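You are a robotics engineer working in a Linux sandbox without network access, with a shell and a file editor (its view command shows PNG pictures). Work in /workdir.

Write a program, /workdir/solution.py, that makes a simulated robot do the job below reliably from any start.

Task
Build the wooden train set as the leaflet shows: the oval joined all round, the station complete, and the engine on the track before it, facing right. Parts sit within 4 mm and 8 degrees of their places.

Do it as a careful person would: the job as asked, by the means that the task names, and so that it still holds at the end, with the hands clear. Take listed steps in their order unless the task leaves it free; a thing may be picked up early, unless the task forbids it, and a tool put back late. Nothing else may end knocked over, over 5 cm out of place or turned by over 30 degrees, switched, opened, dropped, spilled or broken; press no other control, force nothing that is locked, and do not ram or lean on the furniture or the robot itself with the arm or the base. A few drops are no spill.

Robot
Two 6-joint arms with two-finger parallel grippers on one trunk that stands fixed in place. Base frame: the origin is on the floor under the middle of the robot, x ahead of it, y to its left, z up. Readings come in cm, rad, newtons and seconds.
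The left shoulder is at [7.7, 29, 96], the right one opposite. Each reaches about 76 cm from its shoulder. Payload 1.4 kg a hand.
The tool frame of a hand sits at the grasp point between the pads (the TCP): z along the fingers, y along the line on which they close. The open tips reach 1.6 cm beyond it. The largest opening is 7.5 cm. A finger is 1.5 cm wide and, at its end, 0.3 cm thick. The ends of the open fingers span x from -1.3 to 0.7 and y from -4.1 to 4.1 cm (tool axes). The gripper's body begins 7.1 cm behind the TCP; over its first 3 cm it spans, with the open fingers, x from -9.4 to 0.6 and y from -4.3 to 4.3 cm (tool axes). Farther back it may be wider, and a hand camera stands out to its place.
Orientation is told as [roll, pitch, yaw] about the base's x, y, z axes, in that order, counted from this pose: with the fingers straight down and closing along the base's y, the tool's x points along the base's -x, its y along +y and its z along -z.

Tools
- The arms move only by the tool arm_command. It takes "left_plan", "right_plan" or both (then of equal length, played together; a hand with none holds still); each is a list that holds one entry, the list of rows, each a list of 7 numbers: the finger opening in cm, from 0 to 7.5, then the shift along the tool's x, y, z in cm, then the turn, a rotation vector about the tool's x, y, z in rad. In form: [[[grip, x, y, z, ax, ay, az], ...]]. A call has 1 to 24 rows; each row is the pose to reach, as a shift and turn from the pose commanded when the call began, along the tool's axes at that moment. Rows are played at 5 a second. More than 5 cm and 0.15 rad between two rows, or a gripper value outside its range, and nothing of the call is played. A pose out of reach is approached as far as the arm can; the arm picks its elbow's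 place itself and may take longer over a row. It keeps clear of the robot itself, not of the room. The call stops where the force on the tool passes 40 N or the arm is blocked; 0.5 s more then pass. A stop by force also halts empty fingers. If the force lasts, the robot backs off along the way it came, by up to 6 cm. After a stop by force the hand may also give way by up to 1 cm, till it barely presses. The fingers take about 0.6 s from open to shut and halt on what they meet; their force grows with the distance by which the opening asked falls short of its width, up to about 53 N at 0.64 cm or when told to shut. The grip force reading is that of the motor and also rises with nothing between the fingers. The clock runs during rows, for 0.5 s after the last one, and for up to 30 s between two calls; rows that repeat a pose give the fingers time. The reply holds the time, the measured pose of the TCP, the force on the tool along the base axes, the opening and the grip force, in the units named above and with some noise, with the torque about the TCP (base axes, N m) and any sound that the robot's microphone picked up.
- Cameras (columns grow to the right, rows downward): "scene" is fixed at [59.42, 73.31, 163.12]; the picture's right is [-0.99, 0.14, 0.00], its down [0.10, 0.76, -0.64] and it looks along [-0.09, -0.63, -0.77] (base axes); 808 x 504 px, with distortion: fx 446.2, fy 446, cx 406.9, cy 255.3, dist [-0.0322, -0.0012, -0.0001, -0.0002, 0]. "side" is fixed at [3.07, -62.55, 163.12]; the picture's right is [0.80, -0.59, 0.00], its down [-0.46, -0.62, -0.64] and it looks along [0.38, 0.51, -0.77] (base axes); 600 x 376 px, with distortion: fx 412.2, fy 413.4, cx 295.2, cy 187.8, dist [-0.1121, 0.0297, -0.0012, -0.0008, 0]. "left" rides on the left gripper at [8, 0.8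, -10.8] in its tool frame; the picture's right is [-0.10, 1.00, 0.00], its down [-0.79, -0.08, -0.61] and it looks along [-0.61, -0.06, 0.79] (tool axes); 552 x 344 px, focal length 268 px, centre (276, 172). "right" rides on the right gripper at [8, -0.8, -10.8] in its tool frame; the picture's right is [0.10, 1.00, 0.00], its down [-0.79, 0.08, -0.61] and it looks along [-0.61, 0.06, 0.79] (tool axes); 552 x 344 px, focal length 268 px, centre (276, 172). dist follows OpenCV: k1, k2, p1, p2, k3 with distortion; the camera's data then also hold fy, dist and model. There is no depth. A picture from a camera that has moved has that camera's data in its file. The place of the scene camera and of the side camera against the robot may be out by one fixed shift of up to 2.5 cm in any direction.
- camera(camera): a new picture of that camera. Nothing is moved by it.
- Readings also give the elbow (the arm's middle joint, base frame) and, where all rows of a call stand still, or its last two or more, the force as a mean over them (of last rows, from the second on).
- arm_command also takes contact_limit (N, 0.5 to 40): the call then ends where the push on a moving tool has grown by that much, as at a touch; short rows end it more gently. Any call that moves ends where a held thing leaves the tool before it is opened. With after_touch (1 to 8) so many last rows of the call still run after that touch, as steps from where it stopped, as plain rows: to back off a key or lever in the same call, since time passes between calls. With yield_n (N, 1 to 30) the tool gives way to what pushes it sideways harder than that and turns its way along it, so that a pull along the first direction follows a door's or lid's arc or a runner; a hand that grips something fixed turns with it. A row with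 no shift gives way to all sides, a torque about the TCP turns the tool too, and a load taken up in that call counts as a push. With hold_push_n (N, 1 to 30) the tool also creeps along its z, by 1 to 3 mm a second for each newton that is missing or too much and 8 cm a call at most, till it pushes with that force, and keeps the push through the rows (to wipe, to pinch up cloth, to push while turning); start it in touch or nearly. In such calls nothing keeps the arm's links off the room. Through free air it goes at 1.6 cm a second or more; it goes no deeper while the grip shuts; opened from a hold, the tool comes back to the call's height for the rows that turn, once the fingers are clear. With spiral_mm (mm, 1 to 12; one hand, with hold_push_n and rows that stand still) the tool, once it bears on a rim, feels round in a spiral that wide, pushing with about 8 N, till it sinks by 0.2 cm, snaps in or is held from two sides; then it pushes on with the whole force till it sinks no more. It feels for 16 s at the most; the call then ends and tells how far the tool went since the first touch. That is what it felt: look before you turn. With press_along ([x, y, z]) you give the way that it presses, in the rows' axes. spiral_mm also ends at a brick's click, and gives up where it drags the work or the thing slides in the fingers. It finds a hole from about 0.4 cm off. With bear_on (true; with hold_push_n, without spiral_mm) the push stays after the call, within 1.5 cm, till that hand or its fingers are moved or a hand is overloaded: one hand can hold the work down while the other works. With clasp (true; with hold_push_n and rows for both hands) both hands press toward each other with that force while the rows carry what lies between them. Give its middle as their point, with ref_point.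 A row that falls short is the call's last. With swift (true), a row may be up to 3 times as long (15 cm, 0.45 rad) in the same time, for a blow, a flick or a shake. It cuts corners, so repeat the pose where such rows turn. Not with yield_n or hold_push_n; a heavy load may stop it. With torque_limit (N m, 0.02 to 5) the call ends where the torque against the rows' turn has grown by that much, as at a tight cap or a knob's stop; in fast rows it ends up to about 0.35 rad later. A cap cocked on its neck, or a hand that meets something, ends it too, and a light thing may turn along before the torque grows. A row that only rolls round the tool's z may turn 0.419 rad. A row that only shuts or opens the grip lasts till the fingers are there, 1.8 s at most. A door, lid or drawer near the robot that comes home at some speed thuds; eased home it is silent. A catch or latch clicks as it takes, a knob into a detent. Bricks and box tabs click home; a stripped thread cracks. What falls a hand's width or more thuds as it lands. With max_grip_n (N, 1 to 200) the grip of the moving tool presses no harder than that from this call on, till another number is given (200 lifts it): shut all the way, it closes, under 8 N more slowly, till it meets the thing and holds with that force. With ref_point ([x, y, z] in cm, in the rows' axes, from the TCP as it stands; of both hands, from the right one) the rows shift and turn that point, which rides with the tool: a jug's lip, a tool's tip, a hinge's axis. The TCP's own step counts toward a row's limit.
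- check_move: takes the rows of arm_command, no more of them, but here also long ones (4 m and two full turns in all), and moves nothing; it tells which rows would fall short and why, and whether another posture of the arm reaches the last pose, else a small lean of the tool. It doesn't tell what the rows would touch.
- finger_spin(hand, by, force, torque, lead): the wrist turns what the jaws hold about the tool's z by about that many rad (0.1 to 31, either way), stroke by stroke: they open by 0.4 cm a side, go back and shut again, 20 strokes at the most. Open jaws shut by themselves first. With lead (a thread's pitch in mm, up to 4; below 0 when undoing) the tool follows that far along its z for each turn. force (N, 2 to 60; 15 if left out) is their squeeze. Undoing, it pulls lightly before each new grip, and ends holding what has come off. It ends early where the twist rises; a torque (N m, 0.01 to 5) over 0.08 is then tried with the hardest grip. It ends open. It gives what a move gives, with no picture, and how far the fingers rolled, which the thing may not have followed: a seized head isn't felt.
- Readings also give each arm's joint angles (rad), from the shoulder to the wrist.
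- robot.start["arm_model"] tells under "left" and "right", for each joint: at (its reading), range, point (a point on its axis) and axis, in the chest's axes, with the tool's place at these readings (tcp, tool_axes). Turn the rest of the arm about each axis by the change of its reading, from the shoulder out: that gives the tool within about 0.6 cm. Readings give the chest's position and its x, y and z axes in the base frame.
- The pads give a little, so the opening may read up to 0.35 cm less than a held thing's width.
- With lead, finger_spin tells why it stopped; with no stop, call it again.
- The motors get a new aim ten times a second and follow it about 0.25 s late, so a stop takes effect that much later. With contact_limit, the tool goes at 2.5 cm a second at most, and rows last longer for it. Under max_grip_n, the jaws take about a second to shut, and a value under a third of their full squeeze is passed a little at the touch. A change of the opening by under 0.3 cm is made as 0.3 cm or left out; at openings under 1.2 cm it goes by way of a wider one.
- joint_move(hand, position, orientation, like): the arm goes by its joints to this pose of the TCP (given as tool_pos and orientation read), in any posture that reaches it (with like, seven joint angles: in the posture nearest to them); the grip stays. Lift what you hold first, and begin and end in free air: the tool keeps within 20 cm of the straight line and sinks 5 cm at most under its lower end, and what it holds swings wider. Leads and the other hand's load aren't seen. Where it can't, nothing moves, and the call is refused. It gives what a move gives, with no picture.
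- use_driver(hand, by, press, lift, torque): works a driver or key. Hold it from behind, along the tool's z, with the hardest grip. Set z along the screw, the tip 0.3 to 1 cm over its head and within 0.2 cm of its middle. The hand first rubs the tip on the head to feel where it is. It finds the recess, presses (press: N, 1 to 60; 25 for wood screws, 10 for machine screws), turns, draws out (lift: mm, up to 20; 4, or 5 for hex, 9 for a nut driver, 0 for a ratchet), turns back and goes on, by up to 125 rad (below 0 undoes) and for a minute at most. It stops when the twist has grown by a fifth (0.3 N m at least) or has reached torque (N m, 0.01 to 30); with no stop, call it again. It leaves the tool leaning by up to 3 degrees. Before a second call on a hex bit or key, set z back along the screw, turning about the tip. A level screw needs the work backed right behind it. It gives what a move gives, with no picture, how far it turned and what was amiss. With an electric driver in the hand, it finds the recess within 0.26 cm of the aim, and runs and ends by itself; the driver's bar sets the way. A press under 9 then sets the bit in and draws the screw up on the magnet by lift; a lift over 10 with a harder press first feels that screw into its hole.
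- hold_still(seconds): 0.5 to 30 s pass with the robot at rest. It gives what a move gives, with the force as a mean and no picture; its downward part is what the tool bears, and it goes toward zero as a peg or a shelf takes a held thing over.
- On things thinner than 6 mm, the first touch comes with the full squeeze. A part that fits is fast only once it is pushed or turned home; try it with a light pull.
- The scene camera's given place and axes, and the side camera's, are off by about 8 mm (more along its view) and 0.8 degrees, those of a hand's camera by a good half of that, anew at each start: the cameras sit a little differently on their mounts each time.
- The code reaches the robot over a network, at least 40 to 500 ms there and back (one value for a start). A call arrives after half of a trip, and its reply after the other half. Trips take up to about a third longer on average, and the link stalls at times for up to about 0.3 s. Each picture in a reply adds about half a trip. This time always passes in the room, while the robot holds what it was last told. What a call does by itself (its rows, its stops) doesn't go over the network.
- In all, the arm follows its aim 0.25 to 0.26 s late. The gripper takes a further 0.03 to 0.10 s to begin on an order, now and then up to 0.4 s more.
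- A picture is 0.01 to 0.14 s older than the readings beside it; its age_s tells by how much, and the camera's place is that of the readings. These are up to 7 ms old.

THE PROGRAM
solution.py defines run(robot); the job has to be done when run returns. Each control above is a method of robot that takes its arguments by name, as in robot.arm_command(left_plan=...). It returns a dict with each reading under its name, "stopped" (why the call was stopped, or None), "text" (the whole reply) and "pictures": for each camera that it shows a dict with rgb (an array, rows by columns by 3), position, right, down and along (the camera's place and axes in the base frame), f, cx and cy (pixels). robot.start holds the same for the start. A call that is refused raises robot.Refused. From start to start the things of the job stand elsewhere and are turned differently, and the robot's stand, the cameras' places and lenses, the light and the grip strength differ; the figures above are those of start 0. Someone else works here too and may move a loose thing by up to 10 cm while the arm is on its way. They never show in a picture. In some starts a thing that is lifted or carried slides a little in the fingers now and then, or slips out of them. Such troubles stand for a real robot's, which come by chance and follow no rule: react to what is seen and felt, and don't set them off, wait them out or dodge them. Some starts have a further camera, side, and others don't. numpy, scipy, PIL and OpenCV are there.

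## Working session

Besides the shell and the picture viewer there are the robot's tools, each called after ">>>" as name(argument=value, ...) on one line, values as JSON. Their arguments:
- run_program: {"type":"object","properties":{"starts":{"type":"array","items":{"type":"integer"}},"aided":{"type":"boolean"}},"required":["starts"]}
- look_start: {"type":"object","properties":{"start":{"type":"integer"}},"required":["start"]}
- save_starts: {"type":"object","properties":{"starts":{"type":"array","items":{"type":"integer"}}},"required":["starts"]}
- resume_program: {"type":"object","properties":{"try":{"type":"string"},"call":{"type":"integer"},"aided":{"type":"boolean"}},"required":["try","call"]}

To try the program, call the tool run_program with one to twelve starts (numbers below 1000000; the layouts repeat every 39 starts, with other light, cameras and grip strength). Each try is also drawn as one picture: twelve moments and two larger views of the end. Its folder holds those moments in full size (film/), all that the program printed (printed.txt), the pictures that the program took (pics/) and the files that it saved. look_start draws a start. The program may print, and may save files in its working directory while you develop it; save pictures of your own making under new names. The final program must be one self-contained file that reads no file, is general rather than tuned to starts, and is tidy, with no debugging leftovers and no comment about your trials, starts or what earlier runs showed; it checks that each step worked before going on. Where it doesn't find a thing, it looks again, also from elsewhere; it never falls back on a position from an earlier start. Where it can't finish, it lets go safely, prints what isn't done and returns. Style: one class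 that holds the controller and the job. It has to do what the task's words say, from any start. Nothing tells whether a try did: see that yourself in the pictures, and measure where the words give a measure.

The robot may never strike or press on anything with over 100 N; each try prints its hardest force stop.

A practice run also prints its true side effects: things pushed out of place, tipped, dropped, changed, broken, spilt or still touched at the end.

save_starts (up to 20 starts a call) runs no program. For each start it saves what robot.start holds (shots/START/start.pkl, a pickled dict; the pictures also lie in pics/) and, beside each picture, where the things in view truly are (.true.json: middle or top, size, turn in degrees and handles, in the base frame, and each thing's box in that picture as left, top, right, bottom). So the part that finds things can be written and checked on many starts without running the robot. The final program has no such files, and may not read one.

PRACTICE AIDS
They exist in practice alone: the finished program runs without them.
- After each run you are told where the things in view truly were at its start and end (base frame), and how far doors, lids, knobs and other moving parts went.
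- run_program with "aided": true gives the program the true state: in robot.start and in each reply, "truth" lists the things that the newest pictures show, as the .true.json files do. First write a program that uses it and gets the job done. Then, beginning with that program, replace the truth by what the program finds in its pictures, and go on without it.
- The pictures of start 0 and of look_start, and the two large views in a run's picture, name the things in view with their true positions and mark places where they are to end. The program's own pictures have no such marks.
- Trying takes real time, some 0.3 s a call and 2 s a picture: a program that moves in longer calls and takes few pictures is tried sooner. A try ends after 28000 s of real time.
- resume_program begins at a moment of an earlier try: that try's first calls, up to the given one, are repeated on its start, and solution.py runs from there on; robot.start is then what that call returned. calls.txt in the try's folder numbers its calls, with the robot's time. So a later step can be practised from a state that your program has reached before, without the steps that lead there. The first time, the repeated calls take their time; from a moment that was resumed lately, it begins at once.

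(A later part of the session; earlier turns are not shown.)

```bash
cd /workdir && sed -n 1,420p src/60_work.py
```

```text
    def inspect(self, point, facing=(0, 0, 1)):
        """Has the better placed free hand look at a point that faces some way. It does so from a
        new side each time."""
        best = Record(cost=np.inf)
        for arm in [arm for arm in self.arms if not arm.held]:
            x, y, z, yaw, tilt = self.random.uniform((-32, -28, 12, -1.7, -0.2),
                                                     (12, 28, 20, 1.7, 0.7), (1500, 5)).T
            x, y = x + point[0], y + point[1]
            tools = (shift(x, y, z) @ turn(2, yaw + np.arctan2(y - arm.side * SHOULDER[1], x))
                     @ turn(1, -tilt) @ DOWN)
            cameras = tools @ inverse(self.tool(arm)) @ self.camera(arm)
            local = carry(inverse(cameras), [point])[:, 0]
            pixels = arm.view.focal * local[:, :2] / np.maximum(local[:, 2:], 1) + arm.view.centre
            hidden = grow(np.pad(arm.view.hidden[1:-1, 1:-1], 1, constant_values=True), 45)
            costs = (2 * np.linalg.norm(local, axis=1) - (cameras[:, :3, 3] - point) @ facing
                     + 0.3 * np.maximum(0, -arm.side * y))
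            joints = self.joints_for(arm, tools)
            able = ((joint_room(joints) > 0.15) & (body_room(arm.side, joints) > 2.4)
                    & ~lookup(hidden, pixels, True))
            able[able] = clearance(widen(self.walls, 3), tools[able], hand_points(arm.width)) > 0
            costs[~able] = np.inf
            if costs.min() < best.cost:
                best = Record(cost=costs.min(), arm=arm, tool=tools[costs.argmin()])
        if best.cost < np.inf:
            self.travel(best.arm, best.tool)
            self.look(best.arm)

    def find_front(self, signal):
        """Looks at the signal from the side till it is plain which faces bear the lamps."""
        for face in range(4):
            if signal.lamps < 0.6 and self.known(signal):
                normal = -(signal.pose @ turn(2, face * PI / 2))[:3, 1]
                self.inspect(carry(signal.pose, [RED_LAMP])[0], 1.6 * normal)
                self.say("lamps", signal.lamps)  # dev

    def missing(self):
        kinds = [part.kind for part in self.parts.values()]
        return [kind for kind, shape in MODELS.items() if kinds.count(kind) < shape.count]

    def search(self):
        """Looks for missing parts: first where one was lost or something showed, then all over."""
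        top = ~grow(~self.top, 10)
        grid = [np.array([x, y, 0.0]) for x in (28, 48, 66) for y in range(-54, 55, 18)]
        visited = self.losses[:-3:-1] * 2
        for point in visited:
            if self.missing():
                self.inspect(point)
        while self.missing():
            explained = widen(self.standing(), 2) > 0
            hints = [hint for hint in self.hints[::-1] if not explained[cells(hint)]]
            points = [point for point in hints + grid if top[cells(point)] and point[0] < 84
                      and all(np.linalg.norm(point - other) > 7 for other in visited)]
            if not points:
                break
            visited.append(points[0])
            self.say("search", self.missing(), points[0])  # dev
            self.inspect(points[0])
        self.hints.clear()
        self.unfound = self.missing()

    # ---------------------------------------------------------------------------- room to move in

    def standing(self, parts=None):
        """A chart of the heights of some parts, or of all that are not in a hand."""
        if parts is None:
            parts = [part for part in self.parts.values() if not self.holder(part)]
        return relief((part.shape, part.pose) for part in parts)

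    def others(self, part):
        return [other for other in self.parts.values() if other is not part]

    def obstacles(self, part):
        """Charts of what to keep off when moving a part, each with the price of not doing so."""
        loose = {other.slot for other in self.loose()}
        movable = with_headroom(
            self.standing([other for other in self.others(part) if other.slot in loose]))
        fixed = self.standing([other for other in self.others(part) if other.slot not in loose])
        fixed = np.maximum(fixed, widen(self.walls, 0.5))
        everything = np.maximum(with_headroom(fixed), movable)
        return [(widen(fixed, 0.25), np.inf), (widen(movable, 0.5), BLOCKED),
                (widen(everything, 0.75), 1.0), (widen(everything, 1.5), 0.4)]

    def tool_costs(self, arm, tools, opening, obstacles, costs):
        """Adds to costs how awkward it is for a hand to come down to each of some poses."""
        costs = costs + np.zeros(tools.shape[:-2])
        for height in (0, 1.5):
            able = np.isfinite(costs)
            joints = self.joints_for(arm, shift(z=height) @ tools[able])
            snags = sum(abs(joints - snag).max(1) < 0.25 for snag in arm.snags)
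            costs[able] += awkwardness(arm.side, joints) + 0.8 * snags
        able = np.isfinite(costs)
        points = carry(tools[able], hand_points(opening))
        under = cells(points)
        for chart, price in obstacles:
            costs[able] += np.where((points[..., 2] < chart[under]).any(-1), price, 0)
        return costs

    def seating_costs(self, arm, shape, poses, obstacles, costs=0.0):
        """The same for each seat of a part and each plain grip. The camera should have a free view
        and look well down, but not straight along a part that stands tall."""
        plain = shape.grasps[0]
        tools = poses[:, None] @ plain.grips
        mouths = poses[:, None, None, :3, 3] + (0, 0, 2.0)
        lines = mouths + np.linspace(0.15, 0.8, 12)[:, None] * (carry(tools, [CAMERA]) - mouths)
        costs = (costs + 2 * (lines[..., 2] < obstacles[0][0][cells(lines)]).any(-1)
                 + 8 * np.maximum(np.arccos(-tools[..., 2, 2].clip(-1, 1)) - 0.4, 0)
                 + 12 * (shape.centre[2] > 2.9) * np.maximum(tools[..., 2, 0], 0))
        return self.tool_costs(arm, tools, plain.opening, obstacles, costs)

    def pick_costs(self, arm, part, way, obstacles):
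        """The cost of each grip of a grasp, on a part where it lies."""
        poses, costs = part.pose @ way.swings, way.costs
        if way.skew:
            costs = costs + sum(np.where(clearance(chart, poses, part.shape.sole) < -0.1, price, 0)
                                for chart, price in obstacles)
            obstacles = obstacles + [(widen(self.standing([part]), 0.25), np.inf)]
        return self.tool_costs(arm, poses @ way.grips, way.opening, obstacles, costs)

    def plan(self, part, goals, obstacles, extra=None):
        """The easiest way to take a part straight to its seat or, given an extra cost for each,
        to one of some spots. There, if need be, a held part is left aslant as it hangs."""
        shape, best, holder = part.shape, Record(cost=np.inf, part=part), self.holder(part)
        ways = shape.grasps[:1] if extra is None or holder else shape.grasps
        for way, arm in product(ways, [holder] if holder else self.arms):
            if holder:
                grips = np.array([inverse(part.pose) @ self.tool(arm), arm.hold])
                costs = np.array([0, np.inf if extra is None else 2 * BLOCKED])
            else:
                grips, costs = way.grips, self.pick_costs(arm, part, way, obstacles)
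            if extra is None and not holder:
                costs = self.seating_costs(arm, shape, goals, obstacles, costs)
            else:
                costs = costs + (0 if extra is None else extra[:, None])
                costs = self.tool_costs(arm, goals[:, None] @ grips, way.width + 1.4, obstacles,
                                        np.where(costs < best.cost, costs, np.inf))
            if shape.hinge is not None:
                ends = goals[:, None] @ np.array([tipping(shape, grip)[-1] for grip in grips])
                leaning = goals[:, 2, 2] < 0
                costs[leaning] = self.tool_costs(arm, ends[leaning], way.width + 1.4, obstacles,
                                                 costs[leaning])
            goal, grip = np.unravel_index(costs.argmin(), costs.shape)
            if costs[goal, grip] < best.cost:
                best = Record(cost=costs[goal, grip], part=part, arm=arm, goal=goals[goal], way=way,
                              grip=grips[grip], swing=way.swings[grip])
        return best

    def stopovers(self, part, shape, goals, obstacles, aside):
        """Free spots for a part in some shape, and the costs of going on from them to one of some
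        poses. A part that is put aside stays clear of the oval."""
        plain = shape.grasps[0]
        x, y, yaw = self.random.uniform((20, -55, -PI), (66, 55, PI), (4000, 3)).T
        if shape is MODELS["signal"]:
            yaw = yaw / 5 - PI / 2
        near = middle(part.shape, part.pose)[:2, None]
        x[:48], y[:48] = near
        x[48:200], y[48:200] = near + self.random.normal(0, 6, (2, 152))
        spots = flat(x, y, yaw) @ shift(*-shape.centre[:2])
        taken = np.max([widen(self.standing(self.others(part)), 2.25), widen(self.walls, 6),
                        grow(~self.top, 10)], axis=0)
        oval = widen(relief((step.shape, self.site @ step.pose) for step in OVAL), 3.5)
        spots = spots[clearance(taken, spots, shape.sole) >= 0][:400]
        inside = clearance(oval, spots, shape.sole) < 0
        onward = np.full(len(spots), 12.0)
        for arm in self.arms:
            costs = self.seating_costs(arm, shape, goals, obstacles, plain.costs).min(0)
            easy = np.argsort(costs)[:24]
            costs = self.tool_costs(arm, spots[:, None] @ plain.grips[easy], plain.opening,
                                    obstacles, costs[easy])
            onward = np.minimum(onward, costs.min(1))
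        ways = np.linalg.norm(spots[:, :3, 3] - part.pose[:3, 3], axis=1)
        return spots, onward + np.where(inside, np.inf if aside else 0.3, 0) + 0.02 * ways

    def plan_stopover(self, part, goals, obstacles, aside):
        """The best way to a free spot. A toppled part is stood up there or, failing that, laid so
        that it can be."""
        spots, extra = self.stopovers(part, MODELS[part.kind], goals, obstacles, aside)
        if part.shape is not MODELS[part.kind]:
            spots = spots @ righted(part.shape)
            lying, more = self.stopovers(part, part.shape, spots[-100:], obstacles, aside)
            spots, extra = np.vstack([spots, lying]), np.r_[extra, more + 2]
        return self.plan(part, spots, obstacles, extra)

    def blocker(self, plan, margin=0.5):
        """Another loose part that is in the way of a plan, if there is one."""
        part, way, swung = plan.part, plan.way, plan.part.pose @ plan.swing
        points = [carry(plan.goal @ plan.grip, hand_points(way.width + 1.4))]
        if not plan.arm.held:
            points.append(carry(swung @ plan.grip, hand_points(way.opening)))
            if way.skew:
                points.append(carry(swung, part.shape.sole) + [0, 0, 0.1])
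        for other in self.loose():
            chart = widen(with_headroom(self.standing([other])), margin)
            if other is not part and clearance(chart, np.eye(4), np.vstack(points)) < 0:
                return other
        return None

    def check_room(self, plan):
        """Fails if a part has turned up in the way of a plan."""
        blocker = self.blocker(plan, 0.0)
        if blocker:
            raise RuntimeError(f"the {blocker.kind} is in the way of the {plan.part.kind}")

    def squatters(self, shape, poses, margin):
        """The loose parts that lie within a margin of where a shape is to go."""
        room = widen(relief((shape, pose) for pose in poses), margin) > 0
        return [part for part in self.loose()
                if not self.holder(part) and (room & (self.standing([part]) > 0)).any()]

    def reachable(self, arm, tools):
        """Joint readings for poses of the tool, or as near to them as the arm and the trunk allow.
        High over the table the arm is not stretched full."""
        joints = self.joints_for(arm, shift(np.arange(0, 6, 0.25)[:, None]) @ tools)
        first = np.minimum(body_room(arm.side, joints), BODY_GAP).argmax(0)
        joints = joints[first, np.arange(len(tools))]
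        lack = (STIFF_ELBOW - joints[:, 2]).clip(0) * np.interp(tools[:, 2, 3], (5.5, 7.5), (0, 1))
        joints += np.outer(lack, (0, -0.5, 1, -0.5, 0, 0))
        return joints.clip(JOINT_LOW + 0.02, JOINT_HIGH - 0.02)

    def straight_path(self, arm, start, goal):
        twist = twist_to(goal, start)
        count = int(max(np.linalg.norm(twist[3:]) / 2.5, np.linalg.norm(twist[:3]) / 0.12)) + 1
        return list(self.reachable(arm, np.array(
            [nudge(start, share * twist) for share in np.arange(1, count + 1) / count])))

    def glide(self, arm, tool, pace=1.0):
        self.follow(arm, self.straight_path(arm, self.tool(arm), tool), pace)

    def travel(self, arm, goal):
        """Takes a hand up, over whatever is in the way and down to a pose. A load stays low."""
        if not np.allclose(goal, self.tool(arm, self.lookout(arm, 0))):
            self.park(self.arms[arm is self.arms[0]])
        start, points = self.tool(arm), hand_points(arm.width)
        if arm.held:
            points = np.vstack([points, carry(inverse(start) @ arm.held.pose, arm.held.shape.sole)])
        chart = widen(np.maximum(self.standing() + 1.5, self.walls), 2.0)
        best = Record(cost=np.inf)
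        for level, inward in product((3.5, 5.5, 9, 11.5, 15)[0 if arm.held else 2:], (0, 7, 14)):
            ends = [shift(z=max(0, level - carry(tool, points)[:, 2].min())) @ tool
                    for tool in (start, goal)]
            near = [drawn_in(arm.side, tool, inward) for tool in ends]
            way = self.reachable(arm, np.array([ends[0], *near, ends[1]]))
            joints = np.vstack([np.linspace(way[i], way[i + 1], count)
                                for i, count in enumerate((5, 30, 5))])
            tools = self.base(arm) @ tool_at(arm.side, joints + self.joint_errors(arm, arm.joints))
            hits = (clearance(chart, tools, points) < 0) | (body_room(arm.side, joints) < 0.6)
            cost = hits.sum() + 0.02 * (level + inward)
            if cost < best.cost:
                best = Record(cost=cost, ends=ends, way=list(way[1:] if inward else way[3:]))
        self.say("travel hits", best.cost) if best.cost > 1 else None  # dev
        self.follow(arm, self.straight_path(arm, start, best.ends[0]) + best.way
                    + self.straight_path(arm, best.ends[1], goal))

    def park(self, arm):
        home = self.lookout(arm, 0)
        if abs(arm.joints - home).max() > 0.1:
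            self.travel(arm, self.tool(arm, home))

    # ------------------------------------------------------------------------- taking and setting

    def sight(self, arm, part, roughly=False):
        """Looks, and fails unless the picture shows a part. Roughly, its paint will do, as far as
        nothing screens it, since edges are lost in a very flat view. It then counts as doubtful."""
        view = self.look(arm, False)
        shape, pose = part.shape, part.pose
        if part.seen == self.looks:
            return
        if roughly and self.known(part):
            screens = self.screens(view, shape, pose, part)
            share = 1 if arm.held else in_sight(view, carry(pose, shape.points), screens).mean()
            overlap = match_template(view, shape, pose, view.labels == shape.key, 3)[0]
            if overlap > 0.8 * (share - 0.3):
                part.sightings = 1
                return
        if not arm.held:
            self.forget(part)
        raise RuntimeError(f"the {part.kind} is not where it was expected")

    def confirm(self, part, planned):
        """Fails if a part has turned out to be far from the pose that a plan was made for."""
        turned, moved = np.linalg.norm(twist_to(part.pose, planned).reshape(2, 3), axis=1)
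        if not self.known(part) or moved > 2 or turned > 0.3:
            raise RuntimeError(f"the {part.kind} is not where it was expected")

    def holding_at(self, arm, pose):
        """The pose of the tool that brings the part it holds to a pose."""
        return pose @ inverse(arm.held.pose) @ self.tool(arm)

    def pick(self, plan):
        """Closes the fingers on the part of a plan, looking on the way down."""
        arm, part, shape, planned = plan.arm, plan.part, plan.part.shape, plan.part.pose.copy()
        grip, arm.opening = plan.swing @ plan.grip, plan.way.opening
        top = carry(part.pose, shape.points)[:, 2].max()
        tips = carry(part.pose @ grip, [[0, 0, TIP]])[0, 2]
        self.travel(arm, shift(z=max(SAFE_LEVEL, top + 2.5) - tips) @ part.pose @ grip)
        self.look(arm)
        self.confirm(part, planned)
        self.check_room(plan)
        self.glide(arm, shift(z=top + 0.8 - tips) @ part.pose @ grip)
        self.sight(arm, part, roughly=True)
        self.confirm(part, planned)
        for height, pace in ((top + 0.3 - tips, 1.0), (0.0, 0.15)):
            goal = shift(z=height) @ part.pose @ grip
            for _ in range(3):
                if np.linalg.norm(twist_to(goal, self.tool(arm))[3:]) > 0.17:
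                    self.glide(arm, goal, pace)
            off = twist_to(goal, self.tool(arm))
            if abs(off[3:] @ goal[:3, 1]) > 0.35 or np.linalg.norm(off[3:]) > 0.8:
                raise RuntimeError(f"the fingers do not get round the {part.kind}")
        self.note("grip", arm, part, self.tool(arm) @ inverse(grip))  # dev
        self.grip(arm, 0.0)
        if abs(arm.width - plan.way.width + 0.1) > 0.5:
            raise RuntimeError(f"the fingers did not close on the {part.kind} as they should")
        part.pose = part.pose @ plan.swing
        self.loosen(part, slide=abs(plan.way.skew))
        self.clamp(arm, part, plan.grip)

    def clamp(self, arm, part, grip):
        """Takes in that the fingers have centred a part and turned it square to them."""
        tool = self.tool(arm)
        self.loosen(part, 0.02, 0.1, 0.2, 0.02)
        select = block_diag(tool[:3, [0, 2]].T, tool[:3, 1])
        own = frame_twists(shift(*part.pose[:3, 3]), tool[:3, 3]) @ np.eye(STATES)[part.rows]
        gap = select @ twist_to(tool, part.pose @ grip)
        information = np.linalg.inv(variances(0.015, 0.025, 0.06))
        self.measure(select @ (own - self.tool_twists(arm, tool[:3, 3])), 0, information,
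                     information @ gap)
        arm.held, arm.hold, arm.firm, part.resting = part, grip, arm.width, False

    def swivelled(self, part):
        """Whether a held piece of track has swivelled far between the fingers."""
        arm = self.holder(part)
        upward = (self.tool(arm) @ inverse(arm.hold))[:3, 2]
        return part.shape.key == WOOD and upward @ part.pose[:3, 2] < np.cos(SWIVEL)

    def take(self, plan):
        """Gets the part of a plan into the hand and clear of the table."""
        if not plan.arm.held:
            self.pick(plan)
            self.glide(plan.arm, shift(z=HOVER) @ self.tool(plan.arm), 0.4)
            self.look(plan.arm, False)
            self.note("lifted", plan.arm, plan.part, self.tool(plan.arm) @ inverse(plan.grip))  # dev

    def release(self, arm, step=None):
        """Leaves the held part on the table or in the seat of a step: opens the fingers a little
        and takes them up."""
        part, arm.held = arm.held, None
        self.grip(arm, min(arm.width + 1.1, FULL_OPENING))
        top = carry(part.pose, part.shape.points)[:, 2].max()
        tips = carry(self.tool(arm), [[0, 0, TIP]])[0, 2]
        if step and step.entry == HOLE_DEPTH and self.occupants[0]:
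            station = self.occupants[0]
            part.pose = shift(*(station.pose @ step.pose)[:3, 3]) @ turn(2, yaw_of(part.pose))
            self.remap(part.rows, frame_twists(shift(*station.pose[:3, 3]), part.pose[:3, 3])
                       @ np.eye(STATES)[station.rows])
            self.loosen(part, 0.015, 0.04, 0.03, 0.02)
        else:
            part.pose = shift(z=(step.pose[2, 3] if step else 0) - part.pose[2, 3]) @ part.pose
            self.loosen(part, 0.02, 0.02, 0.08, 0.15)
        part.sightings, part.doubts = 1, 0
        self.losses.append(part.pose[:3, 3])
        self.jostle(part)
        self.glide(arm, shift(z=top + 1.5 - tips) @ self.tool(arm), 0.4)
        self.take_stock()
        self.look(arm)

    def jostle(self, part):
        """Allows for a part having pushed its neighbours a little."""
        for other in self.others(part):
            if np.linalg.norm(other.pose[:3, 3] - part.pose[:3, 3]) < 20:
                self.loosen(other, 0, 0.003 if other.kind == "station" else 0.006, 0.04)

    def set_down(self, plan):
        """Carries out a plan that ends with its part standing on the table."""
        arm, part, goal = plan.arm, plan.part, plan.goal
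        righting = goal[2, 2] < 0.5
        if arm.held:
            goal = goal @ plan.grip @ inverse(self.tool(arm)) @ part.pose
            goal = shift(z=-carry(goal, part.shape.points)[:, 2].min()) @ goal
        self.take(plan)
        if righting and part.shape.hinge is None:
            upright, part.shape = part.shape.upright, MODELS[part.kind]
            goal, part.pose = goal @ upright, part.pose @ upright
            arm.hold = inverse(upright) @ arm.hold
        self.travel(arm, self.holding_at(arm, shift(z=2.0) @ goal))
        self.look(arm)
        self.check_room(plan)
        if self.squatters(part.shape, [goal], 0.5):
            raise RuntimeError(f"the spot for the {part.kind} is taken")
        for heights in ([0.7, 0.35, 0.05, -0.2], [-0.2], [-0.2]):
            tools = self.holding_at(arm, shift(z=heights) @ goal)
            self.follow(arm, self.reachable(arm, tools), 0.3)
            if carry(part.pose, part.shape.points)[:, 2].min() < 0.1:
                break
        self.note("down", arm, part, goal)  # dev
        if righting and part.shape.hinge is not None:
            self.tip_over(arm, goal)
        else:
            self.release(arm)

    def tip_over(self, arm, leaning):
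        """Draws the held part down from leaning on its hinge, with a grip so light that it can
        swivel. Lets go and looks how it lies."""
        part = arm.held
        tools = leaning @ tipping(part.shape, inverse(part.pose) @ self.tool(arm))
        arm.held = None
        self.forget(part)
        try:
            self.grip(arm, 0.0, max_grip_n=LIGHT_GRIP)
            self.follow(arm, self.reachable(arm, tools), 0.4)
            self.say("tipped", twist_to(tools[-1], self.tool(arm)), arm.width)  # dev
        finally:
            self.grip(arm, min(arm.firm + 1.5, FULL_OPENING), max_grip_n=FULL_GRIP)
        self.glide(arm, shift(z=HOVER) @ self.tool(arm), 0.4)
        self.inspect((leaning @ inverse(righted(part.shape)))[:3, 3])

    def plan_drag(self, part):
        """The easiest way to draw a part along with shut fingers: hooked behind it or, failing
        that, pressed on its top. A piece of track on its edge is pushed across."""
        obstacles, chart, best = self.obstacles(part), self.standing([part]), Record(cost=np.inf)
```

```bash
cd /workdir && sed -n 421,830p src/60_work.py
```

```text
        sites = [way.sites for way in part.shape.grasps[:1]]
        tops = carry(part.pose, np.vstack([part.shape.centre, *sites]))
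        tops[:, 2] = chart[cells(tops)]
        ways = np.vstack([length * turn(2, np.arange(24) * PI / 12)[:, :3, 0] for length in DRAGS])
        if not sites:
            ways = np.outer((-4.5, 4.5), flat(0, 0, yaw_of(part.pose))[:3, 1])
        swept = [shift(*share * ways.T) @ part.pose for share in (0.35, 0.7, 1)]
        crowding = sum(np.where(clearance(other, poses, part.shape.sole) < -0.1, price, 0)
                       for (other, price), poses in product(obstacles, swept))
        obstacles.append((np.full(GRID, 0.7), np.inf))
        for arm in self.arms:
            ease = np.linalg.norm((tops[0] + ways)[:, :2] - (38, 20 * arm.side), axis=1)
            choice = (ease + crowding).argmin()
            way = ways[choice]
            behind = tops[0] - np.outer(np.arange(0, 12, CELL), way / np.linalg.norm(way))
            hook = behind[(chart[cells(behind)] < tops[0, 2] - 0.5).argmax() + 2] - (0, 0, 0.2)
            spots = self.random.integers(len(tops), size=40000)
            yaw, tilt, roll = self.random.uniform((-PI, 0, -PI), (PI, 1.45, PI), (len(spots), 3)).T
            tools = (shift(*np.vstack([hook, tops[1:]])[spots].T) @ turn(2, yaw)
                     @ shift(0.4 * tilt, 0, 0.3) @ turn(1, -tilt) @ turn(2, roll) @ DOWN
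                     @ shift(z=-TIP))
            costs = crowding[choice] + tilt + 3 * (spots > 0)
            for pose in (np.eye(4), shift(*way)):
                costs = self.tool_costs(arm, pose @ tools, 0.0, obstacles, costs)
            if costs.min() < best.cost:
                best = Record(cost=costs.min(), arm=arm, way=way, tool=tools[costs.argmin()])
                best.hook = spots[costs.argmin()] == 0  # dev
        return best

    def drag(self, part):
        """Draws a part that no grip reaches to an easier place."""
        plan, planned = self.plan_drag(part), part.pose.copy()
        self.say("drag", part.kind, plan.cost, plan.cost < 99 and (plan.way, plan.hook))  # dev
        if plan.cost == np.inf:
            self.forget(part)
            raise RuntimeError(f"the {part.kind} is out of reach")
        arm, touch = plan.arm, inverse(part.pose) @ plan.tool
        self.grip(arm, 0.0)
        self.travel(arm, shift(z=HOVER) @ plan.tool)
        self.sight(arm, part, roughly=True)
        self.confirm(part, planned)
        for height, pace in ((0.8, 1.0), (-0.7, 0.3)):
            self.glide(arm, shift(z=height) @ part.pose @ touch, pace)
        self.glide(arm, shift(*plan.way - (0, 0, 0.7)) @ part.pose @ touch, 0.2)
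        self.glide(arm, shift(z=HOVER) @ self.tool(arm), 0.4)
        self.forget(part)
        self.inspect(middle(part.shape, planned) + 0.7 * plan.way)

    def insert(self, arm, step):
        """Steers the held part into the mouth of its seat. Where it lands on the rim, it is lifted
        again and set on anew; after some tries from higher up and all round the seat."""
        part, lead, aside = arm.held, np.zeros(2), np.zeros(2)

        def seat():
            return nearest_alike(part.shape, self.seat(step), part.pose)

        def over(height):
            above = shift(*lead + aside, max(step.entry + height, -0.15))
            return self.holding_at(arm, above @ seat())

        def lower(*heights):
            tools = np.array([over(height) for height in heights])
            self.follow(arm, self.reachable(arm, tools), 0.2)
            self.jostle(part)

        def below(height):
            self.note("peck", arm, part, seat())  # dev
            return misfit(part.shape, part.pose, seat()).height < height

        self.glide(arm, over(0.6))
        self.sight(arm, part)
        self.note("hover", arm, part, seat())  # dev
        for attempt in range(12):
            aside = (0.07 + 0.008 * attempt) * (attempt > 3) * turn(2, 2.4 * attempt)[:2, 0]
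            lower(0.35 if attempt < 3 else 0.6, 0.2, -0.1, -0.4, -0.65)
            self.sight(arm, part, roughly=True)
            entered = below(max(step.entry - 0.3, step.entry / 2))
            if entered and step.track:
                if self.settle(arm, step):
                    return
            elif entered:
                lower(-0.9, -step.entry - 0.05)
                self.look(arm, False)
                astray = misfit(part.shape, part.pose, seat()).middle > 0.15 + 0.02 * attempt
                if below(0.15 + step.entry / 4) and not (astray and step.kind == "engine"):
                    return
            if self.swivelled(part):
                break
            if step.entry == HOLE_DEPTH and misfit(part.shape, part.pose, seat()).side < 0.3:
                self.feel_rim(part)
            lead = np.clip(lead + 0.4 * (aside + (seat() - part.pose)[:2, 3]), -0.35, 0.35)
        raise RuntimeError(f"the {part.kind} does not go into its seat")

    def feel_rim(self, part):
        """Takes in that a dowel stands on the rim of its hole, which tells how deep it is in the
        picture."""
        station, ray = self.occupants[0], part.pose[:3, 3] - self.camera(self.holder(part))[:3, 3]
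        if station:
            self.covariance[np.ix_(part.rows[3:], part.rows[3:])] += 0.01 ** 2 * np.outer(ray, ray)
            twists = np.eye(STATES)[part.rows[5:]] - np.eye(STATES)[station.rows[5:]]
            gap = PLATFORM_TOP - 0.05 - (inverse(station.pose) @ part.pose)[2, 3:]
            information = np.linalg.inv(variances(0.08))
            self.measure(twists, 0, information, information @ gap)

    def settle(self, arm, step):
        """Shifts the held piece of track within its joints to just where the leaflet has it. Tells
        whether it has gone down into them."""
        part, lead = arm.held, np.zeros(2)
        for attempt in range(5):
            closing = step is OVAL[-1] and not self.tallies["touch", step.index]
            goal = self.seat(step) if closing else self.site @ step.pose
            off = misfit(part.shape, part.pose, goal)
            self.note("settle", arm, part, goal)  # dev
            if off.side < 0.08 + 0.015 * attempt and off.height < 0.3:
                break
            lead += 0.5 * (goal - part.pose)[:2, 3] * (attempt > 0)
            self.glide(arm, self.holding_at(arm, shift(*lead, 0.12) @ goal), 0.5)
            self.jostle(part)
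            self.sight(arm, part)
            if misfit(part.shape, part.pose, goal).height > 0.7:
                return False
        return True

    # ---------------------------------------------------------------------------------- the steps

    def choose_site(self):
        """Picks the place for the station, facing the robot, where the oval is easiest to lay."""
        walls = [(widen(self.walls, 1.5), np.inf)]
        others = self.standing([part for part in self.parts.values() if part.kind != "station"])
        sites = [self.edge @ flat(max(4.0, 24 - self.edge[0, 3]) + x, y, -PI / 2)
                 for x in (0, 2) for y in range(-6, 7, 2)]
        costs = np.zeros(len(sites))
        for step in OVAL:
            shape, poses = step.shape, np.array(sites) @ step.pose
            plain = shape.grasps[0]
            tools = poses[:, None] @ plain.grips
            easiest = np.min([self.tool_costs(arm, tools, plain.opening, walls, plain.costs)
                              for arm in self.arms], (0, 2))
            taken = clearance(widen(others, 1.5), poses, shape.sole) < 0
            costs += np.minimum(easiest, 20) + 0.3 * taken
        self.site = sites[costs.argmin()]
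        self.take_stock()

    def take_stock(self):
        """Finds the part that sits in the seat of each step. Once the station stands on its site,
        the site goes with it."""
        for step in STEPS:
            goals, before = [self.site @ step.pose], self.occupants[step.index - 1]
            if step.track and before:
                goals.append(joined(step.kind, before.kind, before.pose))
            reach, twist = SEAT_LIMITS.get(step.kind, (0.6, 0.7))
            self.occupants[step.index] = None
            for part, goal in product(self.parts.values(), goals):
                if part.shape is step.shape and not self.holder(part):
                    off = misfit(part.shape, part.pose, goal)
                    if (off.side < reach and off.yaw < twist and off.tilt < 0.12
                            and off.height < max(0.18, 0.3 * step.entry)):
                        self.occupants[step.index] = part
            if self.occupants[0]:
                self.site = self.occupants[0].pose

    def loose(self):
        seated = {part.slot for part in self.occupants if part}
        return [part for part in self.parts.values() if part.slot not in seated]

    def seat(self, step):
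        """Where the part of a step goes in, by what is known now of the parts that it joins."""
        pose = self.site @ step.pose
        if step.track:
            before, after = (self.occupants[(step.index + way) % len(OVAL)] for way in (-1, 1))
            pose = joined(step.kind, before.kind, before.pose, ENTRY_SLACK) if before else pose
            if after:
                ends = np.array([(pose @ joint_centre(step.kind, sign))[:3, 3] for sign in (-1, 1)])
                socket = after.pose @ joint_centre(after.kind, -1) @ shift(-JOINT_SLACK)
                pose = laid_on(ends, np.array([ends[0], socket[:3, 3]])) @ pose
        elif step.kind == "roof":
            posts = [self.occupants[other.index] for other in STEPS if other.kind == "post"]
            if all(posts):
                tops = np.array([carry(post.pose, [[0, 0, 6.0]])[0] for post in posts])
                pose = laid_on(carry(self.site, np.c_[POST_HOLES, [0, 0]]), tops) @ pose
        return pose

    def put_aside(self, part, level=0):
        """Takes a loose part out of the way, after whatever is in its own way."""
        if not part.shape.grasps:
            return self.drag(part)
        goals = np.vstack([alike(step.shape, self.site @ step.pose) for step in STEPS
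                           if step.kind == part.kind and not self.occupants[step.index]]
                          or [[self.site]])
        plan = self.plan_stopover(part, goals, self.obstacles(part), part.kind != "station")
        self.say("aside", part.kind, part.pose[:2, 3], plan.cost)  # dev
        if plan.cost == np.inf and not self.holder(part):
            return self.drag(part)
        if plan.cost == np.inf or level > 2:
            raise RuntimeError(f"the {part.kind} cannot be put aside")
        blocker = None if plan.arm.held else self.blocker(plan)
        return self.put_aside(blocker, level + 1) if blocker else self.set_down(plan)

    def choose_plan(self, step, parts):
        """The easiest way for one of some parts into a seat: direct, or by way of a stopover."""
        goals, obstacles = alike(step.shape, self.seat(step)), map(self.obstacles, parts)
        choices = list(zip(parts, obstacles))
        plan = min((self.plan(part, goals, around) for part, around in choices),
                   key=lambda plan: plan.cost)
        plan.direct = True
        for part, around in choices if plan.cost > 2.5 else ():
            detour = self.plan_stopover(part, goals, around, False)
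            if detour.cost + 0.5 * plan.direct < plan.cost:
                plan, detour.direct = detour, False
        return plan

    def work_on(self, step):
        """Does a step, or the next thing that is needed for it."""
        held = [arm.held for arm in self.arms if arm.held]
        if held and (held[0].kind != step.kind or self.swivelled(held[0])):
            return self.put_aside(held[0])
        parts = held or [part for part in self.loose() if part.kind == step.kind]
        short = not held and step.kind in self.missing()
        if not parts or short and not self.tallies["search", step.index]:
            self.tallies["search", step.index] = 1
            self.search()
            if not parts and step.kind in self.missing():
                raise RuntimeError(f"the {step.kind} is not to be found")
            return None
        for part in parts:
            if part.shape is not step.shape:
                return self.put_aside(part)
        if step.kind == "signal" and not held:
            self.find_front(parts[0])
        squatters = self.squatters(step.shape, [self.seat(step)], 1.75 if step.index < 10 else 0)
        squatters.sort(key=lambda part: part.kind == step.kind)
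        if squatters and (held or len(squatters) > 1 or squatters[0].kind != step.kind):
            return self.put_aside((held + squatters)[0])
        plan = self.choose_plan(step, squatters or parts)
        self.say("step", step.index, step.kind, plan.part.pose[:2, 3], plan.cost, plan.direct, plan.cost < 99 and plan.way.skew)  # dev
        if plan.cost == np.inf:
            return self.put_aside(plan.part)
        arm, blocker = plan.arm, self.blocker(plan)
        if blocker:
            return self.put_aside(arm.held or blocker)
        if not plan.direct or not step.index:
            return self.set_down(plan)
        self.take(plan)
        self.travel(arm, self.holding_at(arm, shift(z=step.entry + 2.2) @ plan.goal))
        self.look(arm)
        self.check_room(plan)
        if self.occupants[step.index] or self.squatters(step.shape, [self.seat(step)], 0):
            raise RuntimeError(f"the seat of the {step.kind} is taken")
        self.insert(arm, step)
        self.release(arm, step)
        self.note("after", arm, plan.part, nearest_alike(step.shape, self.site @ step.pose, plan.part.pose))  # dev
        return None

    def stray(self):
        """The step whose piece of track has strayed farthest from its place, if it is too far."""
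        worst, chosen = STRAY, None
        for step, part in zip(OVAL[1:], self.occupants[1:]):
            if part and self.tallies["touch", step.index] < 2:
                off = misfit(part.shape, part.pose, self.site @ step.pose)
                way = off.side + 0.05 if step is OVAL[-2] and not self.occupants[9] else off.middle
                if way > worst:
                    worst, chosen = way, step
        return chosen

    def touch_up(self, step):
        """Grips a piece of track where it lies and shifts it back to its place."""
        part = self.occupants[step.index]
        self.tallies["touch", step.index] += 1
        plan = self.plan(part, part.pose[None], self.obstacles(part))
        self.say("touch up", step.index, plan.cost)  # dev
        if plan.cost < BLOCKED:
            self.pick(plan)
            self.sight(plan.arm, part)
            if self.settle(plan.arm, step):
                self.release(plan.arm, step)

    def doubtful(self, step):
        """A point that needs a closer look before work goes on: the seat of a step that was done
        before, a part that was seen just once or not since it was let go, or a loose one that does
        not seem to stand on the table."""
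        if step and self.tallies["done", step.index] and self.tallies["doubt", step.index] < 2:
            self.tallies["doubt", step.index] += 1
            return (self.site @ step.pose)[:3, 3]
        afloat = [part.slot for part in self.loose() if not part.resting]
        for part in list(self.parts.values()):
            if (part.sightings < 2 or part.slot in afloat) and part.doubts < 2:
                part.doubts += 1
                return middle(part.shape, part.pose)
            if part.sightings < 2:
                self.forget(part)
        return None

    def review(self):
        """Looks over the whole oval, from both ends and from the front."""
        for x in (-12, 12):
            self.inspect(carry(self.site, [(x, 10, 0)])[0])
        signal = next((part for part in self.occupants if part and part.kind == "signal"), None)
        if signal:
            self.inspect(carry(signal.pose, [RED_LAMP])[0], -1.6 * self.site[:3, 1])

    def advance(self):
        """Does the next thing that is needed. Tells whether all is done and checked."""
        if self.site is None:
            self.survey()
        self.take_stock()
        step = next((step for step in STEPS if not self.occupants[step.index]), None)
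        free = not any(arm.held for arm in self.arms)
        stage = step.index if step else len(STEPS)
        for index in range(stage):
            self.tallies["done", index], self.tallies["doubt", index] = 1, 0
        count, point = len(self.parts), self.doubtful(step) if free else None
        if point is not None:
            self.say("doubt", stage, point)  # dev
            self.inspect(point)
        elif len(self.parts) < count:
            return False
        elif free and set(self.missing()) - set(self.unfound):
            self.search()
        elif free and stage in (len(OVAL), len(STEPS)) and not self.tallies["review", stage]:
            self.tallies["review", stage] = 1
            self.review()
            self.report()  # dev
        elif free and stage >= len(OVAL) - 1 and self.stray():
            self.tallies["review", len(STEPS)] = 0
            self.touch_up(self.stray())
        elif step:
            self.tallies["review", len(STEPS)] = 0
            self.work_on(step)
        elif not free:
            self.put_aside(next(arm.held for arm in self.arms if arm.held))
        else:
            return True
        return False

    def recover(self):
        """Brings both arms into a known state after something went wrong."""
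        for arm in self.arms:
            if not arm.held and arm.opening == 0 and arm.width > 0.5:
                self.grip(arm, min(arm.width + 1.1, FULL_OPENING))
            tips = carry(self.tool(arm), [[0, 0, TIP]])[0, 2]
            if tips > 15 and not arm.held:
                continue
            arm.snags.append(arm.joints)
            place = arm.held and arm.held.pose[:3, 3] * [1, 1, 0]
            self.glide(arm, shift(z=2.0 if arm.held else max(2, 10 - tips)) @ self.tool(arm))
            self.jump(arm, arm.joints)
            if arm.held and arm.width < max(arm.firm - 0.8, 0.5):
                self.say("lost", arm.held.kind, place)  # dev
                self.forget(arm.held)
                arm.held = None
                self.inspect(place)
            else:
                self.look(arm)

    def attempt(self, action, *arguments):
        """Runs an action; tells whether it went through, and what it gave."""
        try:
            return True, action(*arguments)
        except (RuntimeError, self.robot.Refused) as trouble:
            print("Setback:", trouble)
            return False, None

    def lower_here(self, arm):
        """Sets the held part on whatever is under it."""
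        part = arm.held
        gap = clearance(self.standing(), part.pose, part.shape.points)
        self.glide(arm, shift(z=-gap) @ self.tool(arm), 0.3)
        self.release(arm)
        self.forget(part)
        self.take_stock()

    def wind_up(self):
        """Empties the hands, takes them clear, and tells what is not done."""
        for arm in self.arms:
            if arm.held and not self.attempt(self.put_aside, arm.held)[0]:
                self.attempt(self.recover)
            if arm.held:
                self.attempt(self.lower_here, arm)
        for arm in self.arms:
            if not self.attempt(self.park, arm)[0]:
                self.attempt(self.recover)
        undone = [step.kind for step in STEPS if not self.occupants[step.index]]
        print("Not in place: " + ", ".join(undone) if undone else "The train set is built.")

    def carry_on(self):
        """Works through the leaflet till it is done, or till setbacks come with no progress."""
        setbacks = record = 0
        for _ in range(200):
            self.save()  # dev
            through, done = self.attempt(self.advance)
            if not through:
                setbacks += 1
                any(self.attempt(self.recover)[0] for _ in range(3))
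            if sum(map(bool, self.occupants)) > record:
                setbacks, record = 0, sum(map(bool, self.occupants))
            if done or setbacks > 7:
                break
        self.wind_up()

    def build(self):
        for arm in self.arms:
            self.find_mount(arm)
        self.carry_on()


def run(robot):
    TrainBuilder(robot).build()
```

```bash
cd /workdir && nproc && (timeout 560 python3 t60.py 0 > /tmp/t60_0.txt 2>&1 & timeout 560 python3 t60.py 1 > /tmp/t60_1.txt 2>&1; wait); cat /tmp/t60_0.txt /tmp/t60_1.txt
```

```text
2
043_start150 307 roof 1 [49.41 43.96 -0.  ] q 0.90 dist 33
[(('curve', 0), 37), (('roof', 0), 4), (('roof', 1), 1), (('straight', 0), 3)]
043_start143 252 roof 1 [33.31 22.97  0.  ] q 0.92 dist 23
[(('curve', 0), 42), (('post', 0), 2), (('roof', 0), 4), (('roof', 1), 1), (('straight', 0), 1)]
```

```bash
cd /workdir && for f in dev/flip2.py dev/drop.py dev/log.py dev/rec.py dev/main.py lg2.sh; do echo "## $f"; cat $f; done
```

```text
## dev/flip2.py
import copy
class Dev(Dev):
    """only practises turning pieces over"""
    def work_on(s,step):
        if step.index==0 or any(a.held for a in s.arms): return super().work_on(step)
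        for p in s.loose():
            if p.shape is not MODELS[p.kind]: return s.put_aside(p)
        s.tallies['flip']+=1;n=s.tallies['flip']
        if n>4: raise KeyboardInterrupt
        kind='straight' if n==3 else 'curve'
        up=TOPPLED[kind][0];M=np.diag([1.,-1,1,1]);real=MODELS[kind];anti=copy.copy(real)
        anti.upright=up.upright;anti.hinge=M@up.hinge@M
        anti.grasps=flat_grasps(4.0,[(M@shift(*up.grasps[0].sites[0])@turn(2,0.26*(kind=='curve'))@M,0)],2,TILTS[[0,5,6,8]])
        for part in s.random.permutation([p for p in s.loose() if p.kind==kind]):
            part.shape=anti
            plan=s.plan_stopover(part,alike(real,s.site@STEPS[5 if n==3 else 1].pose),s.obstacles(part),True)
            if plan.cost<BLOCKED and plan.goal[2,2]<0 and not s.blocker(plan):
                s.say('FLIP',kind,plan.cost)
                try: s.set_down(plan)
                finally: part.shape=real
                return
            part.shape=real
        s.say('NOFLIP')
    def build(s):
        try: super().build()
        except KeyboardInterrupt: print('done')
## dev/drop.py
class Dev(Dev):
    """lets parts fall, to practise finding them again"""
    DROPS={11:(14,32,3,.5,.3),12:(2,8,5,.6,-.5),13:(-20,30,3,.6,.8),14:(-1,19.5,4,.5,1.2),15:(26,16,3,.5,-.6)}
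    def insert(s,arm,step):
        if step.index in s.DROPS and not s.tallies['drop',step.index]:
            s.tallies['drop',step.index]=1;x,y,z,tilt,yaw=s.DROPS[step.index]
            p=carry(s.site,[(x,y,z)])[0];T=s.holding_at(arm,shift(*p)@turn(2,yaw)@turn(1,-tilt)@turn(2,-yaw+yaw_of(arm.held.pose)))
            s.travel(arm,T);s.say('DROP',step.kind,p);s.grip(arm,5.5);s.robot.hold_still(seconds=2);s.grip(arm,0.0)
            raise RuntimeError('dropped on purpose')
        return super().insert(arm,step)
## dev/log.py
import traceback
np.set_printoptions(precision=2,suppress=True,linewidth=170)
def reshape(p):
    S=[MODELS[p.kind]]+TOPPLED.get(p.kind,[])
    return S[int(p.shape)] if isinstance(p.shape,int) else min(S,key=lambda x:abs(x.centre-p.shape.centre).sum())
class Dev(TrainBuilder):
    def note(s,tag,arm,part,goal):
        g=twist_to(part.pose,goal)
        print(f'  [{s.robot.n}] {tag} {part.kind} {arm.name[0]} d={(g[3:]*10).round(1)} rot={np.degrees(g[:3]).round(1)} q={part.quality:.2f} w={arm.width}')
    def say(s,*a): print(f'[{s.robot.n} t={s.robot.t:.0f}]',*[round(x,2) if isinstance(x,float) else x for x in a])
    def look(s,arm,widely=True):
        d=dict(arms=[Record(**{**a.__dict__,'view':None,'held':a.held and a.held.slot}) for a in s.arms],parts={k:Record(**{**p.__dict__,'shape':int(np.argmax([x is p.shape for x in [MODELS[p.kind]]+TOPPLED.get(p.kind,[])]))}) for k,p in s.parts.items()},covariance=s.covariance,looks=s.looks,site=s.site,walls=None)
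        open(f'K{s.robot.n+1:04d}.pkl','wb').write(pickle.dumps(d))
        v=super().look(arm,widely)
        im=(255*np.clip(v.colour/255,0,1)**.8).astype('u1');im=cv2.resize(im,None,fx=2,fy=2,interpolation=cv2.INTER_CUBIC)
        for p in s.parts.values():
            if depth(v,p.pose[:3,3])<4: continue
            px=project(v,model_edges(v,p.shape,p.pose)[0])*2+.5;col=(255,0,255) if p.seen==s.looks else (0,255,255)
            for q in np.rint(px).astype(int):
                if 0<=q[0]<1103 and 0<=q[1]<687: im[q[1]:q[1]+2,q[0]:q[0]+2]=col
        cv2.imwrite(f'L{s.robot.n:04d}.jpg',im[::-1,::-1,::-1],[cv2.IMWRITE_JPEG_QUALITY,85])
        return v
    def save(s):
        d={k:v for k,v in s.__dict__.items() if k!='robot' and not callable(v)}
        open(f'S{s.robot.n:04d}.pkl','wb').write(zlib.compress(pickle.dumps(d),1))
    def load(s,path):
        s.__dict__.update(pickle.loads(zlib.decompress(open(path,'rb').read())))
        for p in s.parts.values(): p.shape=reshape(p);p.__dict__.setdefault('doubts',0);p.__dict__.setdefault('missed',-1)
        s.__dict__.setdefault('losses',[])
        s.robot.n=int(path[-8:-4]);open('off','w').write(str(s.robot.n))
    def report(s):
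        out=[]
        for st in STEPS:
            p=s.occupants[st.index]
            if p:
                m=misfit(p.shape,p.pose,s.site@st.pose);out.append('%s %.1f/%.1f/%.0f'%(st.kind[:3],m.middle*10,m.height*10,np.degrees(m.yaw)))
            else: out.append(st.kind.upper())
        s.say('END',', '.join(out))
## dev/rec.py
import pickle, time, sys, zlib
class Rec:
    """records every call"""
    def __init__(s, robot):
        s.r=robot; s.Refused=robot.Refused; s.start=robot.start; s.f=open('calls.pkl','wb'); s.n=0; s.t=0; s.truth=robot.start.get('truth'); s.last=robot.start
        st=dict(robot.start); st['pictures']={k:v for k,v in st['pictures'].items() if k in ('left','right')}
        pickle.dump(('start',{},st),s.f)
    def __getattr__(s,name):
        def call(**kw):
            r=getattr(s.r,name)(**kw); s.n+=1; s.t=r.get('time_s',s.t); s.truth=r.get('truth',s.truth)
            if 'time_s' in r: s.last=r
            pickle.dump((name,kw,r),s.f); s.f.flush(); return r
        return call
## dev/main.py
def run(robot):
    import contextlib
    b=Dev(Rec(robot));cv2.setNumThreads(1)
    with open('log.txt','w',buffering=1) as f, contextlib.redirect_stdout(f):
        try:
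            if robot.start['time_s']>0: b.load(open('/workdir/resume.txt').read().strip());b.carry_on()
            else: b.build()
        except Exception: traceback.print_exc(file=sys.stdout)
        b.save()
        if b.site is not None: b.report()
    L=open('log.txt').read().splitlines()
    print(sum('Setback' in l for l in L),'retries;',L[-2][:100] if 'Error' in L[-2] else '',L[-1][:330])
## lg2.sh
#!/bin/bash
for d in /workdir/runs/$1*; do echo "== $d"; grep -v '^  \[' $d/log.txt | grep -v "travel hits\| END " | awk '{k=$3; if(k=="search"&&p=="search"){n++} else {if(n)print "+"n" searches"; n=0; print}; p=k}' | sed 's/\[\([0-9]*\) t=[0-9]*\]/\1/; s/  */ /g; s/; the commanded.*//' | grep -E "${2:-.}" | cut -c1-100 | tr '\n' '|'; echo; done
```

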